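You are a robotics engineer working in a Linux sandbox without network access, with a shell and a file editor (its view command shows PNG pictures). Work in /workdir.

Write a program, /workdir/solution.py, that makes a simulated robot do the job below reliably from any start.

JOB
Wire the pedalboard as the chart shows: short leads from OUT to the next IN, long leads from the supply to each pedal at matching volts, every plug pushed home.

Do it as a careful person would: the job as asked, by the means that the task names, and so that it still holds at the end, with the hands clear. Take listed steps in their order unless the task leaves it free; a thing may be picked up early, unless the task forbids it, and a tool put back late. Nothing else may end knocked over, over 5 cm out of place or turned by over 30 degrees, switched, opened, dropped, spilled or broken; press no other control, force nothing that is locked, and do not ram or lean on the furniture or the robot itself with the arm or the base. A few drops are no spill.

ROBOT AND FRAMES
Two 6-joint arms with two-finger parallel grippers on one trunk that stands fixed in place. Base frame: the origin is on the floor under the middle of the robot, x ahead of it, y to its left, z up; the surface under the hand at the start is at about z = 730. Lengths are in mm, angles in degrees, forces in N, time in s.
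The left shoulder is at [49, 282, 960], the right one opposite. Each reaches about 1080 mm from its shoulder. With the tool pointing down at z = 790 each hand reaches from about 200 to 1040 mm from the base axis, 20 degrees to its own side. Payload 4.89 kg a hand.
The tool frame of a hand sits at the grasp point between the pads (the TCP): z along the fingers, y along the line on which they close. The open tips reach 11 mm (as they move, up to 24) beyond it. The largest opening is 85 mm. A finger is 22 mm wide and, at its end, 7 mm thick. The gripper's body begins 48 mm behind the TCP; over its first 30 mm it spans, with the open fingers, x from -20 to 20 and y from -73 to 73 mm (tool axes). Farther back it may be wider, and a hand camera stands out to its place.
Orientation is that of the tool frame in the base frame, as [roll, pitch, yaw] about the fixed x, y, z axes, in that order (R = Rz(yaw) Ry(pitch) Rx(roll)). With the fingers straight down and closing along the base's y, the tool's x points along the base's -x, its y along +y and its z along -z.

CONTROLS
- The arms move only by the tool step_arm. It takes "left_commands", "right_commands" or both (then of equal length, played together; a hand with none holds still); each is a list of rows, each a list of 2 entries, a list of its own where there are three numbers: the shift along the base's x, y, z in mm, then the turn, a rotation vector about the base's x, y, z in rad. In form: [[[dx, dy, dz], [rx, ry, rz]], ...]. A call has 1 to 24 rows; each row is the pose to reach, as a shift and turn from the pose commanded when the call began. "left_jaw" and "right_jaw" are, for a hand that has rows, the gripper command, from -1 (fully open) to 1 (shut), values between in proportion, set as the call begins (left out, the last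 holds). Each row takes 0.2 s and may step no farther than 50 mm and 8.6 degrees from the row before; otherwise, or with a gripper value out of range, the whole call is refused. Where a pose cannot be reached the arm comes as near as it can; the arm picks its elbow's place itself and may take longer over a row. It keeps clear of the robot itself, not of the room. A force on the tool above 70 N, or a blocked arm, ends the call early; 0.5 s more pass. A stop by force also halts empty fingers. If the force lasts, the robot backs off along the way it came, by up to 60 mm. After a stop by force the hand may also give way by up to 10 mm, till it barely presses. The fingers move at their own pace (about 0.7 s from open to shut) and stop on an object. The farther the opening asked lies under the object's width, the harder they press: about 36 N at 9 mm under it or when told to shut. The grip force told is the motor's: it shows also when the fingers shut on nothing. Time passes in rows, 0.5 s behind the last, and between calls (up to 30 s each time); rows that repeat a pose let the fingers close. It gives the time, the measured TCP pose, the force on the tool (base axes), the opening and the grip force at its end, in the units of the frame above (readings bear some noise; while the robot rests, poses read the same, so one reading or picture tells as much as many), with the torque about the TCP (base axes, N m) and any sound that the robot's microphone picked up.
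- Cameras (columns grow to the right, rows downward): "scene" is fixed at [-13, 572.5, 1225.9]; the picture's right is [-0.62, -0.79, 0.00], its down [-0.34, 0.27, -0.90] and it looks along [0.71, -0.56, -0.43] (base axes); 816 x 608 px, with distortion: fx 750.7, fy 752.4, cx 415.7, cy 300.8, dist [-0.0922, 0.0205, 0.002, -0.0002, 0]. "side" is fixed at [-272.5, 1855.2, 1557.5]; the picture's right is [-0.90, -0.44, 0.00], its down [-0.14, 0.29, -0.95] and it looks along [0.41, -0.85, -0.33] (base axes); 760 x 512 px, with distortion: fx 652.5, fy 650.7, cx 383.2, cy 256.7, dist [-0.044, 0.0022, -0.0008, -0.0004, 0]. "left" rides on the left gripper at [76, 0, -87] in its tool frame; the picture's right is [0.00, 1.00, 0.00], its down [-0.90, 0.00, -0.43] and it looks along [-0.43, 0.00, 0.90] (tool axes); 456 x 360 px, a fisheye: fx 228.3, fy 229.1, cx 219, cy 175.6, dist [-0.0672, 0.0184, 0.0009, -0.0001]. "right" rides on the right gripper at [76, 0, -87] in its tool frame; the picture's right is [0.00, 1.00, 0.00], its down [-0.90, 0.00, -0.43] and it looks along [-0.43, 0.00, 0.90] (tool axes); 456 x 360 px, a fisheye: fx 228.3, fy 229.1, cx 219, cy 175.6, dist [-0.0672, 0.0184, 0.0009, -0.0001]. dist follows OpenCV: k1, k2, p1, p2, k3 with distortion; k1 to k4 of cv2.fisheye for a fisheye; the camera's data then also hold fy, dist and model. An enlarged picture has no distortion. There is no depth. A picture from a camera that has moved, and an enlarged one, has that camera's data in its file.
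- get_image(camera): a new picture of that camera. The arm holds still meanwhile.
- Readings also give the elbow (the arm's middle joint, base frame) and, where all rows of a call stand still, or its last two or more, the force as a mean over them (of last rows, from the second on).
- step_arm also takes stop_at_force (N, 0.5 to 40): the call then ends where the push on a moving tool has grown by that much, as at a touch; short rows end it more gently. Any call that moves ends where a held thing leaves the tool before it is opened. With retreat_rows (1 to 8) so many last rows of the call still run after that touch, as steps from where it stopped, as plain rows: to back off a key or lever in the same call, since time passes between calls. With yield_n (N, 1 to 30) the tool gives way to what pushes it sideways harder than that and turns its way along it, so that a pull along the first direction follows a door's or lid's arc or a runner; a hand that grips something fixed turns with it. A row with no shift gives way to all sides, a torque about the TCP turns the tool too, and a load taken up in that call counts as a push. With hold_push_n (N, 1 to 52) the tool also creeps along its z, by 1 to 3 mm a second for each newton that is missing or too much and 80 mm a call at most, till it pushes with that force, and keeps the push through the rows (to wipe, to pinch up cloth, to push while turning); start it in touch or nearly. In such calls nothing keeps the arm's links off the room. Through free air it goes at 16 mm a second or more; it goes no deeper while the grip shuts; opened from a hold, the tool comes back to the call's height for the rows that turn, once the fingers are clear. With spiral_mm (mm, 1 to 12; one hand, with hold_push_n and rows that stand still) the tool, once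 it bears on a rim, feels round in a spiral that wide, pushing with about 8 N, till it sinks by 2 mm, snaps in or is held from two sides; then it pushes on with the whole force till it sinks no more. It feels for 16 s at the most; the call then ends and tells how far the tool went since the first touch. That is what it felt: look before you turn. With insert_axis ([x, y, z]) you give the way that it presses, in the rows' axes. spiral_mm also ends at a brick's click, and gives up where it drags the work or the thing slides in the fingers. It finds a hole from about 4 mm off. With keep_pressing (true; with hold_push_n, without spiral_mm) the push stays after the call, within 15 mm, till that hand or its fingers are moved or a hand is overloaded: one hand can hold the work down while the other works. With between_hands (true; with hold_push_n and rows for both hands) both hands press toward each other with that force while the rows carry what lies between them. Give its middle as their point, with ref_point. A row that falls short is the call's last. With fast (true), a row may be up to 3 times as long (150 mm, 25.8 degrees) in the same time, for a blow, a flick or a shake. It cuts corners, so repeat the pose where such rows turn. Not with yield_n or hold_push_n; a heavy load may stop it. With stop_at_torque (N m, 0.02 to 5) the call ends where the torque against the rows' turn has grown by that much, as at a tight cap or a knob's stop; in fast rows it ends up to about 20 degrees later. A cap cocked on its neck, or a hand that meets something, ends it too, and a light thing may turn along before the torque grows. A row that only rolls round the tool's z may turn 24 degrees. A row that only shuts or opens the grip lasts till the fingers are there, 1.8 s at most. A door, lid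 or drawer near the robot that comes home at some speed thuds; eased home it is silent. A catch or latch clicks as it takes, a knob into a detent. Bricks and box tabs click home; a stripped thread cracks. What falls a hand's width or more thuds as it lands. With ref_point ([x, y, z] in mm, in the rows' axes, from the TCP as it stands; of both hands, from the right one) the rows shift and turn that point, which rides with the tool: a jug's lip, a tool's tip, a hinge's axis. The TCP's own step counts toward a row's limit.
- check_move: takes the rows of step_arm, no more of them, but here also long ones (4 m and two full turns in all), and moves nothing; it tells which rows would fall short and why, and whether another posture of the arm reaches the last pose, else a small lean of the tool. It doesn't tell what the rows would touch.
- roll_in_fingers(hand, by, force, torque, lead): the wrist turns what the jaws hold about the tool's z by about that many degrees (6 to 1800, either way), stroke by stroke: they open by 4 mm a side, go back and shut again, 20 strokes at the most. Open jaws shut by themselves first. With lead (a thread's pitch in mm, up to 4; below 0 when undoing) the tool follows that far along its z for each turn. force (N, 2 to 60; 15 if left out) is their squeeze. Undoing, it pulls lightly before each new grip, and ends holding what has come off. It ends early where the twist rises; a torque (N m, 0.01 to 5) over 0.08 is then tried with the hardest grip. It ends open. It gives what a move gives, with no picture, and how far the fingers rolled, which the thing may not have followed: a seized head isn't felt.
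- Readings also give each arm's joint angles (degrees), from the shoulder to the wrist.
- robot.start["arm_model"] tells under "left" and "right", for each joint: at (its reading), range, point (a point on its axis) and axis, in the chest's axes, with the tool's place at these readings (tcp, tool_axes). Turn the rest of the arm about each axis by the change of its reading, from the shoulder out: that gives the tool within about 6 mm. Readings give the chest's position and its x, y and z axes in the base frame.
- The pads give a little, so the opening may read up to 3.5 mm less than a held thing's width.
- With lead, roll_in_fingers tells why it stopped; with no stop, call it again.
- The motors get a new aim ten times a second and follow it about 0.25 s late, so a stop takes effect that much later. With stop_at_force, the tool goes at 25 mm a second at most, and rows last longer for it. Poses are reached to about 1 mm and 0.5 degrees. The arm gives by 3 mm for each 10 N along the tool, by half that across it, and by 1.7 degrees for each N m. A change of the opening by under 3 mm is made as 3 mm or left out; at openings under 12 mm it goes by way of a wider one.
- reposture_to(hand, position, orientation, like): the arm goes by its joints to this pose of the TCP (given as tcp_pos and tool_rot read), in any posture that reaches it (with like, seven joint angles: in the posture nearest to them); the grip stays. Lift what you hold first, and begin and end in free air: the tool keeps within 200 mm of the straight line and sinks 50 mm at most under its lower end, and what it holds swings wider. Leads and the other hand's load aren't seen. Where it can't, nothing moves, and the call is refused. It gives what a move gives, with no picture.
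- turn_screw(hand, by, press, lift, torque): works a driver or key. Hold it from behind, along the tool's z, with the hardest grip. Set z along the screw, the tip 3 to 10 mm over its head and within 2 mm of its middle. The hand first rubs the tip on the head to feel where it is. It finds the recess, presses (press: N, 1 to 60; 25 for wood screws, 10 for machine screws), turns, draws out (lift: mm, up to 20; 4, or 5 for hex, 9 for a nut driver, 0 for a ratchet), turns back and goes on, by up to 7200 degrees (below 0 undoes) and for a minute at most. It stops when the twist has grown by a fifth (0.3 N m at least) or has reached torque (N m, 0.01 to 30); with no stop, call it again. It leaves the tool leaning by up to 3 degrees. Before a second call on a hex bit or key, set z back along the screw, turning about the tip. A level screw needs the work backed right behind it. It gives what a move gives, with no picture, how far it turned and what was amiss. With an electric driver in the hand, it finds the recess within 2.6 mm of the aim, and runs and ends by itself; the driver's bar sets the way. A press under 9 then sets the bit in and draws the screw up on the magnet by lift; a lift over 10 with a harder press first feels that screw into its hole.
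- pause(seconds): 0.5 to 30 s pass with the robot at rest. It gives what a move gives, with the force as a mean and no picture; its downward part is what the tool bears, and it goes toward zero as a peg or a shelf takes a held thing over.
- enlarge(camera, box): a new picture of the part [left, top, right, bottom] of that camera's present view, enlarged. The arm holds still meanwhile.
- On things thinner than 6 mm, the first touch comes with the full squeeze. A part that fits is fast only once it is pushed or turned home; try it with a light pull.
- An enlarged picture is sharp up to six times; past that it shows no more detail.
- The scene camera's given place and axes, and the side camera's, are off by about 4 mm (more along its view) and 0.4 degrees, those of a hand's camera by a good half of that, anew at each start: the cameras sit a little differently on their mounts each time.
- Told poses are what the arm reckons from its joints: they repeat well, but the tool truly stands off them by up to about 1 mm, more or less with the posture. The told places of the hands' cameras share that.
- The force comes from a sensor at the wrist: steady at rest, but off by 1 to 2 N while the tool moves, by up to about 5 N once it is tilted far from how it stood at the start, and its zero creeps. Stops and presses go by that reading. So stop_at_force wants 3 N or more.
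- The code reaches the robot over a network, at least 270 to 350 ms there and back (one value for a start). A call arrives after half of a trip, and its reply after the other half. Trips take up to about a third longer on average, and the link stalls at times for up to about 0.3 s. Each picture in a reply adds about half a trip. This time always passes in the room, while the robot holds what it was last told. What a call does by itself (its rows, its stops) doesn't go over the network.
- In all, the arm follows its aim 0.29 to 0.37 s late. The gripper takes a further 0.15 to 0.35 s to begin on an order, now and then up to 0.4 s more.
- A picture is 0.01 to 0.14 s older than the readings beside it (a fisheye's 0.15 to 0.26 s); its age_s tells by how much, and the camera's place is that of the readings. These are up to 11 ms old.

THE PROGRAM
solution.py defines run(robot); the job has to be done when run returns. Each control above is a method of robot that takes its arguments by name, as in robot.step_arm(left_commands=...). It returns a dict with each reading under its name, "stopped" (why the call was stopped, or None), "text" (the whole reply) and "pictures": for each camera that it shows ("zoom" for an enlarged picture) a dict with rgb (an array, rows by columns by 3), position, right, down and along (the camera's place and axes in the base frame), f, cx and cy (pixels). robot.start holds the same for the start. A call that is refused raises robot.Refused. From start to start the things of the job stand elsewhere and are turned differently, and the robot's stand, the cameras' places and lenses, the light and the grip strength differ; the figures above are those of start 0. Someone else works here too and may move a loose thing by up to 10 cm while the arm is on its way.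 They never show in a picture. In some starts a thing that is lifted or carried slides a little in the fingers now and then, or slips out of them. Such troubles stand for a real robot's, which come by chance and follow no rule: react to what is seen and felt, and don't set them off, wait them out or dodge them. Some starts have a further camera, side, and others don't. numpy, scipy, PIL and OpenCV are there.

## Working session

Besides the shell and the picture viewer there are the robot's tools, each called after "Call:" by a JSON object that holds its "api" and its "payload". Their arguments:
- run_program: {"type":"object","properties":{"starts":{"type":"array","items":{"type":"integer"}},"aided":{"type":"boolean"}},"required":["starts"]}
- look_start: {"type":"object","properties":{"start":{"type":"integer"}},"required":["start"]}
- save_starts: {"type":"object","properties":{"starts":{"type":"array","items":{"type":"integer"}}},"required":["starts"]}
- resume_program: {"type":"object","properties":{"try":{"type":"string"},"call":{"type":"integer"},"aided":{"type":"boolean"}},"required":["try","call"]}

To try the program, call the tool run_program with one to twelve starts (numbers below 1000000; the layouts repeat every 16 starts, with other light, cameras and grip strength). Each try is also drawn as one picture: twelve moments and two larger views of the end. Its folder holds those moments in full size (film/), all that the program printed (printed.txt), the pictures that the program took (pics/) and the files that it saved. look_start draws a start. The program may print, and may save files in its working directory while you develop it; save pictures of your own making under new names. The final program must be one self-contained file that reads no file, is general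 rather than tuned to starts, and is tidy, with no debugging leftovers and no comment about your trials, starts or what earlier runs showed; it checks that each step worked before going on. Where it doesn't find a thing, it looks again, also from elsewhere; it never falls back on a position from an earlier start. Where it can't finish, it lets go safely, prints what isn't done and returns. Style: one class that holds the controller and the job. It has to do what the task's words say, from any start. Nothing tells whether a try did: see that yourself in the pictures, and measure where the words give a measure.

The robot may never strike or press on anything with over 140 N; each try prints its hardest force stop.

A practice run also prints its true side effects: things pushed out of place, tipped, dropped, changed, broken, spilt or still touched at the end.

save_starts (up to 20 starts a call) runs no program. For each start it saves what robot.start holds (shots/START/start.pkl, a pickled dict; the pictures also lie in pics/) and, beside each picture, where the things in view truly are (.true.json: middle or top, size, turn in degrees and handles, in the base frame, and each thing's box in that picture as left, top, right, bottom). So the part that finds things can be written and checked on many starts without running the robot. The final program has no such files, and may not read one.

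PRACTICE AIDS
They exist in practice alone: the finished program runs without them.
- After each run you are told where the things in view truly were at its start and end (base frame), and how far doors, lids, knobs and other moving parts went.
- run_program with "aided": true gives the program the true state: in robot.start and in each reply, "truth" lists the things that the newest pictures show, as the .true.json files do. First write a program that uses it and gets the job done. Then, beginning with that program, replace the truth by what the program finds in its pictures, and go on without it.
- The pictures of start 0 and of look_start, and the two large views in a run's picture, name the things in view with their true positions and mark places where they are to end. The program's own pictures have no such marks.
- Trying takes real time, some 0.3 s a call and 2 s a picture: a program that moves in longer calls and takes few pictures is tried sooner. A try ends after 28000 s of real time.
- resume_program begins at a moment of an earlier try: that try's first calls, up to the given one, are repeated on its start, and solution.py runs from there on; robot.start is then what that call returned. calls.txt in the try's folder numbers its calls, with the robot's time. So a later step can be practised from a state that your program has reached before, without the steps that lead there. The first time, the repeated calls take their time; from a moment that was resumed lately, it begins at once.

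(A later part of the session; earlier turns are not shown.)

```bash
cd /workdir && ls && wc -l sol.py dev.py
```

```text
base.py
core.py
dev.py
e1.py
e2.py
exp.py
lib.py
mont.py
off.py
pics
runs
shots
sol.py
solution.py
start0
t1.py
t10.py
t11.py
t12.py
t2.py
t3.py
t4.py
t5.py
t6.py
t7.py
t8.py
t9.py
v
vis.py
  841 sol.py
   70 dev.py
  911 total
```

```bash
cd /workdir && sed -n 1,420p sol.py
```

```text
"""Wire a pedalboard with two arms, guided by the cameras on the hands.

Lengths are in mm, angles in degrees and forces in N, in the robot's base frame.
A hand's state is (x, y, z, yaw, pitch): fingers down, its camera behind them,
looking along yaw. The sockets face the robot, so plugs go in along +x.
"""
from types import SimpleNamespace

import cv2
import numpy as np
from scipy.ndimage import gaussian_filter, gaussian_filter1d, map_coordinates
from scipy.optimize import least_squares
from scipy.spatial.transform import Rotation

SIDE = {"left": 1.0, "right": -1.0}
OTHER = {"left": "right", "right": "left"}

# The gripper. OUTLINE rows: height over the tips, half width beyond the pad, half depth.
OPEN = 85.0
TIPS = 24.2
TIPS_OPEN = 11.0
OUTLINE = [(0, 6.5, 11), (6, 14.5, 11), (20, 14.5, 11), (40, 14.5, 13), (47, 30, 15),
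           (57, 36, 15), (76, 46, 20)]
# Points on a finger's silhouette in its own camera, from the middle of the pad's lower edge.
FINGER = np.array([(10.2, 2.5, -2.5), (11, 6.45, -6.2), (11, 6.45, -9.2), (-11, 0, -8.2),
                   (-11, 0, -20), (-11, 0, -32), (-11, 1.5, -37.5), (0, 0, 0)])

# The leads: a square body with a pin before it and a tapered sleeve behind it.
PATCH = SimpleNamespace(body=28.0, width=14.0, pin=30.0, pin_radius=3.15, sleeve_radius=3.8,
                        cable=170.0, cable_radius=2.5)
POWER = SimpleNamespace(body=24.0, width=12.0, pin=10.0, pin_radius=2.3, sleeve_radius=3.2,
                        cable=450.0, cable_radius=2.0)
SLEEVE = 10.0
LEADS = {"red": PATCH, "purple": PATCH, "black": POWER, "white": POWER, "yellow": POWER}
GRIP_BEHIND_FRONT = 17.0

# The board: each unit's place to the left of the middle pedal, and its sockets from there.
UNITS = {
    "DRIVE": (120.0, {"IN": 30.0, "12 V": 0.0, "OUT": -30.0}),
    "CHORUS": (0.0, {"IN": 30.0, "9 V": 0.0, "OUT": -30.0}),
    "DELAY": (-120.0, {"IN": 30.0, "18 V": 0.0, "OUT": -30.0}),
    "POWER": (-254.0, {"9 V": 35.0, "12 V": 0.0, "18 V": -35.0}),
}
SOCKET_HEIGHT = 41.0
PEDAL_HEIGHT = 59.0
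# Solid parts as (front, back, right, left, height), from the sockets' face and the middle pedal.
SOLIDS = [(-2, 135, -331, 192, 22), (0, 120, -316, 166, PEDAL_HEIGHT), (30, 120, -166, 166, 77)]

# The chart.
SHORT_RUNS = [(("DRIVE", "OUT"), ("CHORUS", "IN")), (("CHORUS", "OUT"), ("DELAY", "IN"))]
LONG_RUNS = [(("POWER", "9 V"), ("CHORUS", "9 V")), (("POWER", "12 V"), ("DRIVE", "12 V")),
             (("POWER", "18 V"), ("DELAY", "18 V"))]

# The map of the table at 1 mm a cell: its corner from the board, and its size.
MAP_CORNER = np.array([-430.0, -600.0])
MAP_SIZE = (550, 1150)

HOVER = 118.0
CARRY = 88.0
SEAT_FORCE = 27.0
ATTEMPTS = 9


class PedalboardWiring:
    """Finds the board and the leads, and plugs the leads in one end at a time."""

    def __init__(self, robot):
        self.robot = robot
        self.reply = robot.start
        self.table = 730.0
        self.board = None
        self.touch = {}
        self.units = {hand: {} for hand in SIDE}
        self.seated = {}
        self.layers = {colour: np.zeros(MAP_SIZE, np.float32) for colour in LEADS}
        self.slant = np.zeros((*MAP_SIZE, 2), np.float32)
        self.quality = np.zeros(MAP_SIZE, np.float32)
        self.mount = {}
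        for hand in SIDE:
            place, axes = self.pose(hand)
            picture = robot.start["pictures"][hand]
            view = np.array([picture[name] for name in ("right", "down", "along")])
            self.mount[hand] = ((picture["position"] - place) @ axes, view @ axes)

    # ------------------------------------------------------------------ geometry

    @staticmethod
    def turn(yaw, pitch=0.0):
        """Rotation that faces along yaw; a positive pitch dips the front."""
        return Rotation.from_euler("yz", [pitch, yaw], degrees=True).as_matrix()

    @staticmethod
    def wrap(angle):
        return (angle + 180.0) % 360.0 - 180.0

    @staticmethod
    def ramp(value, low, high):
        return np.clip((value - low) / (high - low), 0.0, 1.0)

    @staticmethod
    def grid(origin, first, second, shape):
        """Points of a plane: origin + i * first + j * second."""
        i, j = np.indices(shape)[..., None]
        return np.asarray(origin, float) + i * np.asarray(first) + j * np.asarray(second)

    def socket_place(self, socket, hand=None):
        """A socket's mouth, as the given hand measured it if it did."""
        unit, name = socket
        offset, sockets = UNITS[unit]
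        x, y = self.units.get(hand, {}).get(unit, self.board + [0.0, offset])
        return np.array([x, y + sockets[name], self.touch.get(hand, self.table) + SOCKET_HEIGHT])

    def solids(self):
        """Boxes (front, back, right, left, height) of the board and of the seated plugs."""
        face, middle = self.board
        boxes = [np.add(box, [face, face, middle, middle, 0]) for box in SOLIDS]
        for socket, colour in self.seated.items():
            kind, (x, y, _) = LEADS[colour], self.socket_place(socket)
            half = kind.width / 2
            boxes.append(np.array([x - kind.body - SLEEVE, x, y - half, y + half, SOCKET_HEIGHT + half]))
        return boxes

    def has_room(self, place, yaw, gap, tips=0.0):
        """Whether the gripper fits beside the solids with its tips that high over the table."""
        steps = np.linspace(-1, 1, 9)
        points = np.array([(depth * a, (gap / 2 + width) * b, height + tips)
                           for height, width, depth in OUTLINE for a in (-1, 0, 1) for b in steps])
        x, y, z = (points @ self.turn(yaw).T + [*place, 0.0]).T
        margin = 3.0
        return not any(((x > front - margin) & (x < back + margin) & (y > right - margin)
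                        & (y < left + margin) & (z < height + margin)).any()
                       for front, back, right, left, height in self.solids())

    def anchor(self, colour):
        """Where a lead's cable leaves its seated plug, or None while both ends are loose."""
        for socket, seated in self.seated.items():
            if seated == colour:
                return self.socket_place(socket)[:2] - [LEADS[colour].body + SLEEVE, 0.0]
        return None

    def within_tether(self, colour, place):
        """The nearest place to which a lead's loose plug can be taken without pulling."""
        place, anchor = np.asarray(place, float), self.anchor(colour)
        if anchor is None:
            return place
        distance = np.linalg.norm(place - anchor)
        return anchor + (place - anchor) * min(1.0, (LEADS[colour].cable - 5.0) / distance)

    # -------------------------------------------------------------------- motion

    def pose(self, hand):
        axes = Rotation.from_euler("xyz", self.reply[hand + "_tool_rot"], degrees=True)
        return np.array(self.reply[hand + "_tcp_pos"]), axes.as_matrix()

    def state(self, hand):
        place, axes = self.pose(hand)
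        yaw, pitch = np.degrees([np.arctan2(-axes[0, 1], axes[1, 1]), np.arcsin(axes[2, 0])])
        return np.array([*place, yaw, pitch])

    def gap(self, hand):
        return self.reply[hand + "_finger_gap"]

    def track(self, hand, path, step, swing):
        """States from the present one through a path, at most step and swing apart."""
        states = [self.state(hand)]
        for goal in path:
            goal = np.r_[goal, 0.0, 0.0][:5]
            change = goal - states[-1]
            count = max(np.linalg.norm(change[:3]) / step, np.linalg.norm(change[3:]) / swing, 1)
            states.extend(np.linspace(states[-1], goal, int(np.ceil(count)) + 1)[1:])
        return states[1:]

    def rows(self, hand, states):
        place, axes = self.pose(hand)
        turns = [self.turn(*state[3:]) @ np.diag([-1.0, 1.0, -1.0]) @ axes.T for state in states]
        return [[(state[:3] - place).tolist(), Rotation.from_matrix(turn).as_rotvec().tolist()]
                for state, turn in zip(states, turns)]

    def move(self, paths, gap=None, step=45.0, rest=1, **options):
        """Take each hand along its path. False if the move was stopped on the way."""
        tracks = {hand: self.track(hand, path, step, 7.5) for hand, path in paths.items()}
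        length = max(map(len, tracks.values()))
        for first in range(0, length, 20):
            rows = list(range(first, min(first + 20, length)))
            rows += rows[-1:] * rest
            for hand, track in tracks.items():
                options[hand + "_commands"] = self.rows(hand, [track[min(i, len(track) - 1)] for i in rows])
                if gap is not None:
                    options[hand + "_jaw"] = 1.0 - 2.0 * gap / OPEN
            self.reply = self.robot.step_arm(**options)
            if self.reply["stopped"]:
                return False
        return True

    def stay(self, hand, rows, gap=None, **options):
        """Hold a hand's pose for some rows, to work its fingers or to press."""
        options[hand + "_commands"] = [[[0.0] * 3] * 2] * rows
        if gap is not None:
            options[hand + "_jaw"] = 1.0 - 2.0 * gap / OPEN
        self.reply = self.robot.step_arm(**options)

    def reaches(self, hand, path):
        states = self.track(hand, path, 600.0, 80.0)
        reply = self.robot.check_move(**{hand + "_commands": self.rows(hand, states)})
        return not any("fall short" in name for name in reply)

    def lifted(self, hand, height):
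        """The present state, raised to at least that height over the table."""
        state = self.state(hand)
        state[2] = max(state[2], self.table + height)
        return state

    def parked(self, hand):
        return (380.0, 380.0 * SIDE[hand], self.table + 270.0)

    def send(self, hand, state, gap=OPEN):
        """Bring an empty hand to a state over the work while the other one makes way."""
        other = OTHER[hand]
        self.move({hand: [self.lifted(hand, HOVER), state],
                   other: [self.lifted(other, HOVER), self.parked(other)]}, gap)
        return np.linalg.norm(self.state(hand)[:3] - state[:3]) < 5.0

    # ------------------------------------------------------------------ pictures

    def look(self, hand, point=None, half=0):
        """A picture from a hand: the whole view, or enlarged round a point."""
        place, axes = self.pose(hand)
        position, view = self.mount[hand]
        camera = {"position": place + axes @ position, "view": view @ axes.T}
        if point is None:
            return {**self.robot.get_image(camera=hand)["pictures"][hand], **camera}
        whole = {**self.robot.start["pictures"][hand], **camera}
        size = np.array(whole["rgb"].shape[1::-1])
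        u, v = np.clip(self.project(whole, point), half, size - half).astype(int).tolist()
        reply = self.robot.enlarge(camera=hand, box=[u - half, v - half, u + half, v + half])
        return {**reply["pictures"]["zoom"], **camera}

    @staticmethod
    def project(picture, points):
        x, y, z = np.moveaxis((points - picture["position"]) @ picture["view"].T, -1, 0)
        if picture.get("model") == "fisheye":
            radius = np.hypot(x, y) + 1e-9
            angle = np.arctan2(radius, z)
            scale = angle * np.polyval([*picture["dist"][::-1], 1.0], angle ** 2) / radius
        else:
            scale = 1.0 / np.maximum(z, 1e-3)
        return np.stack([picture["cx"] + picture["f"] * x * scale,
                         picture["cy"] + picture.get("fy", picture["f"]) * y * scale], -1)

    def sample(self, picture, points, blur=0.6):
        """The colours at a grid of points, and which of them lie in the picture."""
        pixels = self.project(picture, points).astype(np.float32)
        seen = ((pixels > 1) & (pixels < np.array(picture["rgb"].shape[1::-1]) - 2)).all(-1)
        image = cv2.GaussianBlur(picture["rgb"].astype(np.float32), (0, 0), blur)
        return cv2.remap(image, pixels, None, cv2.INTER_LINEAR, borderMode=cv2.BORDER_REPLICATE), seen

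    @staticmethod
    def tint(colours, background):
        """Redness, blueness and brightness against a background, whatever the light."""
        red, green, blue = np.moveaxis(np.log((colours + 4.0) / (background + 4.0)), -1, 0)
        return red - green, blue - green, green

    # --------------------------------------------------------------- calibration

    def calibrate_cameras(self):
        """Fit each camera's mount to the outline of its own fingers over the table."""
        views = {hand: [] for hand in SIDE}
        for gap, tips, aims in ((OPEN, TIPS_OPEN, (-46.0, 46.0)), (20.0, TIPS, (0.0,))):
            self.move({hand: [(400.0, 230.0 * side, self.table + 130.0, 0.0, 15.0)]
                       for hand, side in SIDE.items()}, gap, rest=4)
            for hand in SIDE:
                place, axes = self.pose(hand)
                finger = FINGER + [0.0, self.gap(hand) / 2, tips]
                both = np.r_[finger, finger * [1, -1, 1]]
                for aim in aims:
                    picture = self.look(hand, place + axes @ [0.0, aim, tips - 17.0], 50)
                    views[hand].append((picture, both[both[:, 1] * aim >= 0]))
        return all([self.fit_mount(hand, views[hand]) for hand in SIDE])

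    def fit_mount(self, hand, views):
        position, view = self.mount[hand]
        fields = []
        for picture, _ in views:
            red = gaussian_filter(picture["rgb"][..., 0].astype(float), 1.0)
            dark = (red < 0.68 * np.percentile(red, 70)).astype(np.uint8)
            signed = (cv2.distanceTransform(1 - dark, cv2.DIST_L2, 5)
                      - cv2.distanceTransform(dark, cv2.DIST_L2, 5) + dark - 0.5)
            fields.append(gaussian_filter(signed.astype(float), 1.0) * 120.0 / picture["f"])

        def mount(change):
            return position + change[:3], view @ Rotation.from_rotvec(change[3:], degrees=True).as_matrix()

        def misfit(change):
            camera = dict(zip(("position", "view"), mount(change)))
            errors = [map_coordinates(field, self.project({**picture, **camera}, points).T[::-1],
                                      order=1, mode="nearest")
                      for (picture, points), field in zip(views, fields)]
            return np.r_[np.concatenate(errors) / 0.15, change[:3] / 3.0, change[3:] / 0.25]

        rough = least_squares(misfit, np.zeros(6), loss="soft_l1", f_scale=5.0)
        fit = least_squares(misfit, rough.x, loss="cauchy")
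        self.mount[hand] = mount(fit.x)
        return np.percentile(np.abs(fit.fun[:-6]), 75) < 1.5

    def find_board(self):
        """Find the row of the orange, the blue and the green pedal."""
        for x, spread, pitch in ((520.0, 230.0, -18.0), (600.0, 180.0, -25.0), (440.0, 300.0, -10.0)):
            self.move({hand: [self.lifted(hand, 250.0), (x, spread * side, self.table + 290.0, 0.0, pitch)]
                       for hand, side in SIDE.items()}, OPEN)
            points = self.grid([480.0, -400.0, self.table + PEDAL_HEIGHT], [2, 0, 0], [0, 2, 0], (280, 450))
            score = np.mean([self.match_pedals(self.look(hand), points) for hand in SIDE], 0)
            if score.max() > 0.3:
                self.board = points[np.unravel_index(score.argmax(), score.shape)][:2]
                return True
        return False

    def match_pedals(self, picture, points):
        """For each point, how well the pedals' tops fit with the middle one's front there."""
        colours, seen = self.sample(picture, points)
        red, blue, _ = self.tint(colours, np.median(picture["rgb"][20:110, 130:330], (0, 1)))
        tops = {"DRIVE": self.ramp(red, 0.15, 0.3) * self.ramp(blue, -0.1, -0.3),
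                "CHORUS": self.ramp(red, -0.2, -0.4) * self.ramp(blue, 0.35, 0.55),
                "DELAY": self.ramp(red, -0.3, -0.5) * self.ramp(blue, 0.25, 0.05)}

        def share(mask, front, back, right, left):
            kernel = np.zeros((141, 181), np.float32)
            kernel[70 + front // 2:70 + back // 2, 90 + right // 2:91 + left // 2] = 1
            return cv2.filter2D(mask, -1, kernel / kernel.sum(), borderType=cv2.BORDER_CONSTANT)

        score = 0.0
        for unit, top in tops.items():
            y, top = int(UNITS[unit][0]), (top * seen).astype(np.float32)
            far_edge = np.where(points[..., 1] + y > picture["position"][1],
                                share(top, 40, 118, y + 36, y + 44) - share(top, 40, 118, y + 46, y + 56),
                                share(top, 40, 118, y - 44, y - 36) - share(top, 40, 118, y - 56, y - 46))
            back_edge = share(top, 108, 118, y - 44, y + 44) - share(top, 118, 128, y - 44, y + 44)
            score += (2 * share(top, 0, 118, y - 44, y + 44) + far_edge + back_edge) / 12
        return score

    def feel_table(self, hand):
        """Touch a bare spot of the table to learn its height as this hand reckons it."""
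        spots = [self.board + [x, y * SIDE[hand] - 60.0] for x in (-260, -300, -340) for y in (120, 200, 280)]
        for spot in sorted(spots, key=self.crowding)[:3]:
            self.send(hand, np.array([*spot, self.table + HOVER]), 20.0)
            self.move({hand: [(*spot, self.table + TIPS + 16.0)]})
            touched = not self.move({hand: [(*spot, self.table + TIPS - 12.0)]}, step=2.5, stop_at_force=4)
            height = self.state(hand)[2] - TIPS
            self.move({hand: [self.lifted(hand, HOVER)]})
            if touched and abs(height - self.table) < 8.0:
                self.touch[hand] = height
                return True
        return False

    def measure_sockets(self, hand):
        """Look closely at every unit that this hand reaches, from where it will plug in."""
        error = np.zeros(2)
        for unit in list(UNITS)[::-1] if hand == "right" else UNITS:
            guess = self.board + [0.0, UNITS[unit][0]] + error
            for back, height in ((55.0, 82.0), (75.0, 95.0), (40.0, 100.0)):
                state = np.array([guess[0] - back, guess[1], self.table + height])
                if not self.reaches(hand, [state]) or not self.send(hand, state):
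                    break
                mouth = np.array([*guess, self.touch[hand] + SOCKET_HEIGHT])
                found = self.match_sockets(self.look(hand, mouth, 70), unit, mouth)
                if found is not None:
                    self.units[hand][unit] = found
                    error += found - guess
                    break

    def match_sockets(self, picture, unit, mouth):
        """The middle of a unit's row of sockets, from the outer two; None if they don't show."""
        cell, eye = 0.25, picture["position"]
        half = max(UNITS[unit][1].values())
        radius = np.hypot(*(np.indices((65, 65)) - 32)) * cell
        if unit == "POWER":
            pattern, window = (radius > 5.8) + 0.5 * np.exp(-((radius - 3.2) / 0.5) ** 2), radius < 7.8
        else:
            pattern, window = radius > 4.1, radius < 6.2
        pattern = gaussian_filter(pattern.astype(np.float32), 1.0)
        for reach in (12.0, 3.0):
            places, scores = [], []
            for side in (half, -half):
                size = int(2 * reach / cell) + 65
                points = self.grid(mouth + [0.0, side - reach - 8.0, -reach - 8.0],
                                   [0, cell, 0], [0, 0, cell], (size, size))
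                image = self.sample(picture, points)[0].mean(-1)
                match = cv2.matchTemplate(image, pattern, cv2.TM_CCOEFF_NORMED, mask=window.astype(np.float32))
                match = gaussian_filter(np.nan_to_num(match, posinf=0.0, neginf=0.0), 1.0)
                i, j = np.unravel_index(match.argmax(), match.shape)
                ray = points[i + 32, j + 32] - eye
                places.append(eye + ray * (mouth[2] - eye[2]) / ray[2])
                scores.append(match.max())
            mouth = np.mean(places, 0)
        if min(scores) < 0.5 or np.linalg.norm(places[0] - places[1] - [0.0, 2 * half, 0.0]) > 2.5:
            return None
        return mouth[:2]

    # ----------------------------------------------------------- finding the leads

    def cell(self, place):
        return np.asarray(place) - self.board - MAP_CORNER

    def read_map(self, layer, places):
        return map_coordinates(layer, np.moveaxis(self.cell(places), -1, 0), order=1)

    def crowding(self, place, but=None):
        """How much of the table round a place is covered by leads."""
        square = self.grid(place - 36.0, [2, 0], [0, 2], (37, 37))
        return sum(self.read_map(layer, square).mean() for colour, layer in self.layers.items() if colour != but)

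    def in_clear_sight(self, picture, points):
        """Which points neither the open gripper nor a solid hides from the camera."""
        eye = picture["position"]
        x, y, z = np.moveaxis((points - eye) @ picture["view"].T, -1, 0)
        clear = (np.hypot(x, y) < 1.35 * z) & ((y < 0.1 * z) | ((np.abs(x) < 0.26 * z) & (y < 0.5 * z)))
        for front, back, right, left, height in self.solids():
            low = 0.0 if back > self.board[0] + 50.0 else SOCKET_HEIGHT - 8.0
            for level in np.linspace(low, height, 6):
                part = (eye[2] - self.table - level) / (eye[2] - points[0, 0, 2])
                x, y = (eye[i] + (points[..., i] - eye[i]) * part for i in (0, 1))
```

```bash
cd /workdir && sed -n 420,841p sol.py
```

```text
                x, y = (eye[i] + (points[..., i] - eye[i]) * part for i in (0, 1))
                clear &= (x < front - 1) | (x > back + 1) | (y < right - 2) | (y > left + 2)
        return clear

    def lead_layers(self, colours, clear):
        """For each lead, how surely each cell shows it, judged against the table round it."""
        filled = np.where(clear[..., None], colours, np.median(colours[clear], 0))
        red, blue, light = self.tint(colours, cv2.medianBlur(filled.astype(np.uint8), 61).astype(np.float32))
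        layers = {"red": self.ramp(red, 0.15, 0.4) * self.ramp(blue, 0.6, 0.45),
                  "purple": self.ramp(blue, 0.36, 0.55) * self.ramp(red, -0.1, 0.0) * self.ramp(red - blue, 0.0, -0.2),
                  "yellow": self.ramp(blue, -0.14, -0.34) * self.ramp(red, 0.3, 0.15)}
        plain = 1.0 - np.max(list(layers.values()), 0)
        grey = self.ramp(blue - red, 0.1, 0.24) * self.ramp(red, 0.05, -0.02)
        layers["white"] = plain * grey * self.ramp(light, -0.1, 0.05)
        layers["black"] = plain * np.maximum(grey * self.ramp(light, -0.15, -0.35), self.ramp(light, -0.75, -1.05))
        return {colour: (layer * clear).astype(np.float32) for colour, layer in layers.items()}

    def scan(self, picture, centre, reach):
        """Enter a picture into the map round a centre, wherever it gives the steeper view."""
        low = np.clip(self.cell(centre) - reach, 0, np.subtract(MAP_SIZE, 1)).astype(int)
        high = np.clip(self.cell(centre) + reach, low + 1, MAP_SIZE).astype(int)
        part = np.s_[low[0]:high[0], low[1]:high[1]]
        points = self.grid([*(self.board + MAP_CORNER + low), self.table + 6.5],
                           [1, 0, 0], [0, 1, 0], tuple(high - low))
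        drop = picture["position"][2] - self.table
        colours, seen = self.sample(picture, points, max(0.4, 0.35 * picture["f"] / drop))
        clear = seen & self.in_clear_sight(picture, points)
        if clear.sum() < 2000:
            return
        slant = (points - picture["position"])[..., :2] / drop
        quality = 1.0 / (1.0 + np.linalg.norm(slant, axis=-1))
        better = clear & (quality > self.quality[part])
        self.quality[part][better] = quality[better]
        self.slant[part][better] = slant[better]
        for colour, layer in self.lead_layers(colours, clear).items():
            self.layers[colour][part][better] = layer[better]

    def loose_plugs(self, colour):
        """A lead's plugs on the map, the best fit first: tried where it is thicker than a cable."""
        layer = np.pad(self.layers[colour], 48)
        thick = cv2.GaussianBlur(self.layers[colour], (0, 0), 4.5)
        fits = []
        while len(fits) < 8 and thick.max() > 0.45:
            i, j = np.unravel_index(thick.argmax(), MAP_SIZE)
            cv2.circle(thick, (int(j), int(i)), 16, 0, -1)
            window, slant = layer[i:i + 97, j:j + 97], self.slant[i, j]

            def fit(heading):
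                match = cv2.matchTemplate(window, self.plug_pattern(LEADS[colour], heading, slant), cv2.TM_CCORR)
                return match.max(), heading, np.unravel_index(match.argmax(), match.shape)

            heading = max(map(fit, range(-180, 180, 10)))[1]
            score, heading, shift = max(map(fit, range(heading - 8, heading + 9, 2)))
            fits.append(SimpleNamespace(colour=colour, heading=self.wrap(heading), score=score,
                                        place=self.board + MAP_CORNER + [i - 10, j - 10] + shift))
        plugs = []
        for plug in sorted(fits, key=lambda plug: -plug.score):
            if plug.score > 0.6 and all(np.linalg.norm(plug.place - other.place) > 34.0 for other in plugs):
                plugs.append(plug)
        return plugs

    def plug_pattern(self, kind, heading, slant):
        """Weights that sum to about one over a lying plug, seen at a slant, and its cable."""
        axes, fine = self.turn(heading)[:2, :2], 8

        def draw(back, front, half, height=0.0):
            corners = np.array([(s, t) for s in (back, front) for t in (-half, half)]) @ axes.T
            corners = np.r_[corners + slant * height / 2, corners - slant * height / 2]
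            hull = cv2.convexHull(np.round((corners[:, ::-1] + 38) * fine).astype(np.int32))
            return cv2.fillConvexPoly(np.zeros((77, 77), np.uint8), hull, 255, cv2.LINE_AA, 3) / 255.0

        end, half = kind.body / 2, kind.width / 2
        body = draw(-end + 0.7, end - 0.7, half - 0.7, kind.width - 2)
        tail = draw(-end - 20, -end, 1.0) * (1 - body)
        rim = draw(-end - 3.5, end + 3.5, half + 3.5, kind.width - 2) * (1 - body)
        rim *= 1 - draw(-end - 20, 0, 4.5)
        beyond = draw(end + 11, end + 21, 2.0)
        parts = ((0.8, body), (0.3, tail), (-0.6, rim), (-0.2, beyond))
        return sum(weight * part / part.sum() for weight, part in parts).astype(np.float32)

    def survey(self, viewpoint=0):
        """Map the table with both hands: afresh from the first viewpoint, adding from the others."""
        back, spread, height = ((80.0, 220.0, 270.0), (30.0, 340.0, 220.0), (200.0, 160.0, 220.0))[viewpoint]
        face, middle = self.board
        self.move({hand: [self.lifted(hand, HOVER), (face - back, middle - 50.0 + spread * side, self.table + height)]
                   for hand, side in SIDE.items()}, OPEN)
        if viewpoint == 0:
            for layer in (self.quality, *self.layers.values()):
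                layer.fill(0.0)
        for hand in SIDE:
            place = self.state(hand)[:2]
            for towards in (-1.0, 1.0):
                aim = np.array([place[0], place[1] + 0.5 * height * towards, self.table])
                self.scan(self.look(hand, aim, 80), place + [-70.0, 170.0 * towards], np.array([300, 220]))

    def find_end(self, colour, side):
        """The lead's loose plug that lies farthest to a side; looks from elsewhere if one is missing."""
        count = 2 - list(self.seated.values()).count(colour)
        for viewpoint in range(3):
            self.survey(viewpoint)
            plugs = self.loose_plugs(colour)[:count]
            if len(plugs) == count and plugs[-1].score > 0.75:
                break
        return max(plugs, key=lambda plug: side * plug.place[1], default=None)

    def look_closely(self, hand, plug):
        """The plug as it lies now, seen from just above it; None if it is gone."""
        for _ in range(3):
            self.send(hand, self.grip_state(plug, self.table + HOVER))
            self.quality.fill(0.0)
            self.scan(self.look(hand, np.array([*plug.place, self.table]), 70), plug.place, 130)
            expected = plug
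            plug = min(self.loose_plugs(plug.colour), default=None,
                       key=lambda seen: np.linalg.norm(seen.place - expected.place))
            distance = np.inf if plug is None else np.linalg.norm(plug.place - expected.place)
            if distance > 110.0:
                return None
            if distance < 12.0 and abs(self.wrap(plug.heading - expected.heading)) < 15.0:
                return plug
        return None

    # ------------------------------------------------------------- taking a plug

    def grip_state(self, plug, z):
        ahead = self.turn(plug.heading)[:2, 0] * (LEADS[plug.colour].body / 2 - GRIP_BEHIND_FRONT)
        return np.array([*(plug.place + ahead), z, np.clip(plug.heading, -177.0, 177.0), 0.0])

    def cover(self, plug, inner, outer, colours):
        """The most that some leads cover of any cut through the strips at the grip, on either side."""
        forward, left = self.turn(plug.heading)[:2, :2].T
        origin = self.grip_state(plug, 0.0)[:2] - 12.0 * forward
        strips = [self.grid(origin + side * inner * left, forward, side * left, (25, int(outer - inner) + 1))
                  for side in (-1, 1)]
        covered = sum(self.read_map(self.layers[colour], np.array(strips)) for colour in colours)
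        return gaussian_filter(covered, (0.0, 1.0, 1.0)).max()

    def lies_free(self, plug, side):
        """Whether the fingers fit round a plug, with no cable over it and no wrong turn in its own."""
        kind = LEADS[plug.colour]
        others = [colour for colour in LEADS if colour != plug.colour]
        return (self.has_room(self.grip_state(plug, 0.0)[:2], plug.heading, kind.width + 9.0)
                and self.cover(plug, 0.0, 2.0, others) < 0.7 and side * plug.heading > -120.0)

    def grasp(self, hand, plug):
        """Take a lying plug by its body; gives the height of its axis over the TCP, or None."""
        kind = LEADS[plug.colour]
        half, floor = kind.width / 2, self.touch[hand] + TIPS
        others = [colour for colour in LEADS if colour != plug.colour]
        beside = max(self.cover(plug, half + 2.0, half + 12.0, others),
                     self.cover(plug, half + 5.0, half + 12.0, [plug.colour]))
        clearance = 5.2 if beside > 0.6 else 1.3
        self.move({hand: [self.grip_state(plug, floor + 65.0)]}, kind.width + 9.0, rest=4)
        if not self.move({hand: [self.grip_state(plug, floor + clearance)]}, step=5.0, stop_at_force=4):
            self.move({hand: [self.state(hand) + [0.0, 0.0, 0.8, 0.0, 0.0]]})
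        clearance = self.state(hand)[2] - floor
        if clearance < 8.5:
            self.stay(hand, 5, 0.0)
            if self.holds(hand, kind):
                return half + (1.5 if clearance > 4.0 else 0.0) - clearance - TIPS
        self.let_go(hand, kind.width + 9.0)
        return None

    def holds(self, hand, kind):
        return abs(self.gap(hand) - kind.width) < 1.5

    def let_go(self, hand, gap):
        self.stay(hand, 5, gap)
        self.move({hand: [self.lifted(hand, HOVER)]})

    def lay_down(self, hand, kind):
        """Put a held plug on the table before the board."""
        x, y, z, yaw, _ = self.state(hand)
        x = min(x, self.board[0] - 110.0)
        self.move({hand: [(x, y, z, yaw)]}, step=5.0, stop_at_force=8)
        self.move({hand: [(*self.state(hand)[:2], self.touch[hand] + TIPS + 2.0, yaw)]}, step=5.0, stop_at_force=5)
        self.let_go(hand, kind.width + 9.0)

    def pull_clear(self, colour, plug, goal):
        """Press the shut fingers on the cable behind a plug, and draw it towards a goal."""
        kind, anchor = LEADS[colour], self.anchor(colour)
        line = cv2.GaussianBlur(self.layers[colour], (0, 0), 1.5)
        bulk = cv2.dilate(cv2.GaussianBlur(self.layers[colour], (0, 0), 4.5), np.ones((25, 25)))
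        foreign = cv2.GaussianBlur(sum(self.layers.values()) - self.layers[colour], (0, 0), 6.0)
        cable = (line > 0.5) & (bulk < 0.75) & (line > cv2.dilate(line, np.ones((5, 5))) - 0.05)
        places = np.argwhere(cable) + self.board + MAP_CORNER
        if len(places) == 0:
            return
        if plug is None:
            end = places[np.argmax(np.linalg.norm(places - (goal if anchor is None else anchor), axis=1))]
            behind = end
        else:
            end = plug.place
            behind = end - self.turn(plug.heading)[:2, 0] * (kind.body / 2 + SLEEVE + 20.0)
        cost = np.linalg.norm(places - behind, axis=1) + 400.0 * foreign[cable]
        place = next((place for place in places[np.argsort(cost)] if self.has_room(place, 0.0, 0.0, 3.0)), None)
        if place is None:
            return
        spots = [self.within_tether(colour, end + length * self.turn(way)[:2, 0])
                 for length in (50.0, 90.0, 130.0) for way in range(90, 271, 30)]
        spot = min(spots, key=lambda spot: 500.0 * self.crowding(spot, colour) + 0.4 * np.linalg.norm(spot - goal)
                   + 3.0 * max(0.0, spot[0] - self.board[0] + 70.0))
        target = self.within_tether(colour, place + spot - end)
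        hand = self.choose_hand([(*place, self.table + TIPS), (*target, self.table + TIPS)])
        if hand is None or not self.send(hand, np.array([*place, self.table + HOVER]), 0.0):
            return
        floor = self.touch[hand] + TIPS
        self.move({hand: [(*place, floor + 65.0)]}, rest=3)
        self.move({hand: [(*place, floor - 4.0)]}, step=4.0, stop_at_force=4)
        if self.state(hand)[2] < floor + 12.0:
            self.stay(hand, 4, hold_push_n=5, keep_pressing=True)
            self.move({hand: [(*target, self.state(hand)[2])]}, step=9.0, hold_push_n=5)
        self.move({hand: [self.lifted(hand, HOVER)]})

    def choose_hand(self, path, unit=None):
        """The nearer of the hands that can follow a path and have seen the unit; None if neither."""
        nearer = "left" if np.mean([state[1] for state in path]) > 0.0 else "right"
        for hand in (nearer, OTHER[nearer]):
            if unit is not None and unit not in self.units[hand]:
                continue
            if abs(self.state(OTHER[hand])[1] - path[0][1]) < 300.0 and hand != nearer:
                self.move({nearer: [self.lifted(nearer, HOVER), self.parked(nearer)]})
            if self.reaches(hand, path):
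                return hand
        return None

    # --------------------------------------------------------------- plugging in

    def edge_profile(self, picture, origin, forward, left, band, outside):
        """Along a line at 0.1 mm a step: how clearly a plug's part gives way to the table there."""
        lanes = [self.grid(origin + side * band[0] * left, 0.1 * forward, side * (band[1] - band[0]) / 4 * left,
                           (1200, 5)) for side in (-1, 1)]
        colours = self.sample(picture, np.concatenate(lanes, 1))[0].mean(1)
        table = np.median(picture["rgb"][:60], (0, 1))
        red, blue, light = self.tint(gaussian_filter1d(colours, 3.0, axis=0), table)
        bare = self.ramp(np.hypot(red, blue), 0.22, 0.12) * self.ramp(light, -1.1, -0.7)
        change = np.linalg.norm(gaussian_filter1d(np.log(colours + 8.0), 3.5, axis=0, order=1), axis=1)
        return np.tanh(12.0 * change) * np.roll(bare, -11 * outside)

    def measure_hold(self, hand, kind, rise):
        """How the plug sits in the fingers, from its sleeve's end, its body's front and its tip.

        Gives the body's front ahead of and above the TCP, the plug's pitch, and the weakest edge.
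        """
        place, axes = self.pose(hand)
        forward, left, up = -axes[:, 0], axes[:, 1], -axes[:, 2]
        picture = self.look(hand, place + 3.0 * forward + rise * up, 66)
        eye = (picture["position"] - place) @ np.array([forward, up]).T
        origin = place - 45.0 * forward + rise * up
        edges = [(-kind.body - SLEEVE, -1.7, (kind.cable_radius + 0.4, kind.sleeve_radius - 0.25), -1),
                 (-0.4, kind.width / 2 - 0.3, (kind.pin_radius + 0.6, kind.width / 2 - 1.6), 1),
                 (kind.pin - 0.32 * kind.pin_radius, 0.73 * kind.pin_radius, (0.0, 0.8), 1)]
        front, height, pitch = np.meshgrid(np.arange(4.0, 30.0, 0.2), rise + np.arange(-4.0, 4.1, 0.5),
                                           np.arange(-25.0, 25.1, 0.5))
        cos, sin = np.cos(np.radians(pitch)), np.sin(np.radians(pitch))
        strengths = []
        for along, above, band, outside in edges:
            x, z = front + along * cos + above * sin, height - along * sin + above * cos
            seen_at = eye[0] + (x - eye[0]) * (rise - eye[1]) / (z - eye[1])
            profile = self.edge_profile(picture, origin, forward, left, band, outside)
            strengths.append(np.interp(seen_at, np.arange(1200) * 0.1 - 45.0, profile))
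        score = sum(strengths) - 0.03 * (height - rise) ** 2 - 0.0006 * pitch ** 2
        best = np.unravel_index(score.argmax(), score.shape)
        return SimpleNamespace(front=front[best], rise=height[best], pitch=pitch[best],
                               clarity=min(strength[best] for strength in strengths))

    def staging(self, colour, socket, side):
        """Where a held plug is measured over the table, turned the way its cable hangs easily."""
        x, y, _ = self.socket_place(socket)
        tight = LEADS[colour] is PATCH and self.anchor(colour) is not None
        place = self.within_tether(colour, [x - 130.0, y + (55.0 * side if tight else 0.0)])
        return np.array([*place, self.table + CARRY, 50.0 * side, 0.0])

    def carry(self, hand, colour, path):
        """Move a held plug, slowly and feeling for a snag once its lead is plugged in anywhere."""
        guard = {"step": 12.0, "stop_at_force": 7} if self.seated else {"step": 20.0}
        return self.move({hand: path}, **guard) and self.holds(hand, LEADS[colour])

    def present(self, hand, colour, staging, rise):
        """Measure the held plug at the staging place, or beside it if cables blur the view."""
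        best = None
        for change in ([0, 0, 0, 0, 0], [-8, 0, 20, 0.3 * staging[3], 0], [8, 0, -10, 0.6 * staging[3], 0]):
            if not self.carry(hand, colour, [staging + change]):
                return None
            hold = self.measure_hold(hand, LEADS[colour], rise)
            if best is None or hold.clarity > best.clarity:
                best = hold
            if best.clarity > 0.35:
                break
        room = best.front - 11.0 - 18.0 * np.tan(np.radians(max(0.0, -best.pitch)))
        return best if room > 1.5 and abs(best.pitch) < 14.0 else None

    def insert(self, hand, colour, socket, hold):
        """Lead the pin into the socket and push the plug home. Stays clear of it if that fails."""
        kind, mouth = LEADS[colour], self.socket_place(socket, hand)
        home = mouth - self.turn(0.0, -hold.pitch) @ [hold.front, 0.0, hold.rise]

        def at(depth, lift=0.0):
            return np.array([home[0] - kind.pin + depth, home[1], home[2] + lift, 0.0, -hold.pitch])

        def depth():
            return self.state(hand)[0] - home[0] + kind.pin

        if not self.carry(hand, colour, [at(-12.0, self.state(hand)[2] - home[2]), at(-8.0)]):
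            return False
        self.move({hand: [at(-7.0)]})
        if not self.move({hand: [at(5.0)]}, step=2.0, stop_at_force=5) and depth() < 3.0:
            self.stay(hand, 5, hold_push_n=SEAT_FORCE, spiral_mm=5, insert_axis=[1, 0, 0])
        if depth() > 3.0 and self.push_home(hand, home[0]) and self.holds(hand, kind):
            return True
        self.move({hand: [self.state(hand) - [depth() + 10.0, 0.0, 0.0, 0.0, 0.0]]}, step=4.0)
        return False

    def push_home(self, hand, home):
        """Push along the socket until the plug goes no farther; whether that is at its stop."""
        for _ in range(4):
            before = self.state(hand)[0]
            self.stay(hand, 10, hold_push_n=SEAT_FORCE, insert_axis=[1, 0, 0])
            if self.state(hand)[0] - before < 0.7:
                break
        return self.state(hand)[0] > home - 3.0

    def try_plug(self, colour, socket, side):
        """One attempt at taking a lead's end to a socket, or else at laying it better."""
        kind, staging = LEADS[colour], self.staging(colour, socket, side)
        plug = self.find_end(colour, side)
        goal = staging[:2] if kind is PATCH else np.array([self.board[0] - 210.0, staging[1] + 80.0 * side])
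        hand = rise = None
        if plug is not None and self.lies_free(plug, side):
            mouth = self.socket_place(socket)
            hand = self.choose_hand([self.grip_state(plug, self.table + TIPS), staging, mouth + [-15.0, 0.0, 18.0]],
                                    socket[0])
        if hand is not None:
            plug = self.look_closely(hand, plug)
            if plug is None:
                return False
            if self.lies_free(plug, side):
                rise = self.grasp(hand, plug)
        if rise is None:
            self.pull_clear(colour, plug, goal)
            return False
        lifted = self.lifted(hand, CARRY)
        out = self.within_tether(colour, [min(lifted[0], staging[0]), lifted[1]])
        if self.carry(hand, colour, [lifted, (*out, *staging[2:])]):
            for _ in range(2):
                hold = self.present(hand, colour, staging, rise)
                if hold is None:
                    break
                if self.insert(hand, colour, socket, hold):
                    self.let_go(hand, kind.width + 6.0)
                    self.seated[socket] = colour
                    return True
                self.carry(hand, colour, [self.lifted(hand, CARRY)])
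        self.lay_down(hand, kind)
        return False

    def sleeve_shortfall(self, socket):
        """How far a socket's plug stands out beyond its stop, seen from above; None if none shows."""
        kind = LEADS[self.seated[socket]]
        hand = max((hand for hand in SIDE if socket[0] in self.units[hand]),
                   key=lambda hand: SIDE[hand] * self.socket_place(socket)[1])
        end = self.socket_place(socket, hand) - [kind.body + SLEEVE, 0.0, 0.0]
        self.send(hand, np.array([end[0] + 60.0, end[1], self.table + HOVER]))
        picture = self.look(hand, end + [10.0, 0.0, 0.0], 50)
        band = (kind.cable_radius + 0.4, kind.sleeve_radius - 0.25)
        profile = self.edge_profile(picture, end - [45.0, 0.0, 0.0], np.array([1.0, 0.0, 0.0]),
                                    np.array([0.0, 1.0, 0.0]), band, -1)[300:500]
        return 15.0 - 0.1 * profile.argmax() if profile.max() > 0.2 else None

    # ------------------------------------------------------------------- the job

    def get_ready(self):
        """Calibrate, and find the board, the table's height and every socket. Says what is missing."""
        if not self.find_board():
            return "the pedalboard was not found"
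        if not (self.calibrate_cameras() or self.calibrate_cameras()):
            return "the hand cameras could not be calibrated"
        self.survey()
        if not all(self.feel_table(hand) for hand in SIDE):
            return "the table was not felt"
        self.table = np.mean(list(self.touch.values()))
        for hand in SIDE:
            self.measure_sockets(hand)
        seen = [(unit, place) for units in self.units.values() for unit, place in units.items()]
        if {unit for unit, _ in seen} != set(UNITS):
            return "not every socket was found"
        self.board = np.mean([place - [0.0, UNITS[unit][0]] for unit, place in seen], 0)
        return None

    def plan(self):
        """Every (lead, socket, side of the lead) in order: the short leads, the supply, the pedals."""
        self.survey()
        middle = {colour: (np.argwhere(layer > 0.5).mean(0) if layer.max() > 0.5 else np.zeros(2))
                  for colour, layer in self.layers.items()}
        short = sorted((colour for colour in LEADS if LEADS[colour] is PATCH), key=lambda colour: -middle[colour][1])
        long = sorted((colour for colour in LEADS if LEADS[colour] is POWER), key=lambda colour: -middle[colour][0])
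        steps = [(colour, socket, side) for colour, run in zip(short, SHORT_RUNS) for socket, side in zip(run, (1, -1))]
        steps += [(colour, supply, -1) for colour, (supply, _) in zip(long, LONG_RUNS)]
        pedals = [(colour, pedal, 1) for colour, (_, pedal) in zip(long, LONG_RUNS)]
        return steps + sorted(pedals, key=lambda step: self.socket_place(step[1])[1])

    def wire(self):
        """Do the whole job; gives a list of what isn't done."""
        trouble = self.get_ready()
        if trouble:
            return [trouble]
        steps = self.plan()
        for colour, socket, side in steps:
            any(self.try_plug(colour, socket, side) for _ in range(ATTEMPTS))
        for socket in list(self.seated):
            self.sleeve_shortfall(socket)
        return [f"the {colour} lead is not home in {' '.join(socket)}"
                for colour, socket, _ in steps if socket not in self.seated]

    def finish(self):
        self.move({hand: [self.lifted(hand, HOVER), self.parked(hand)] for hand in SIDE})


def run(robot):
    job = PedalboardWiring(robot)
    for trouble in job.wire():
        print("Not done:", trouble)
    job.finish()
```

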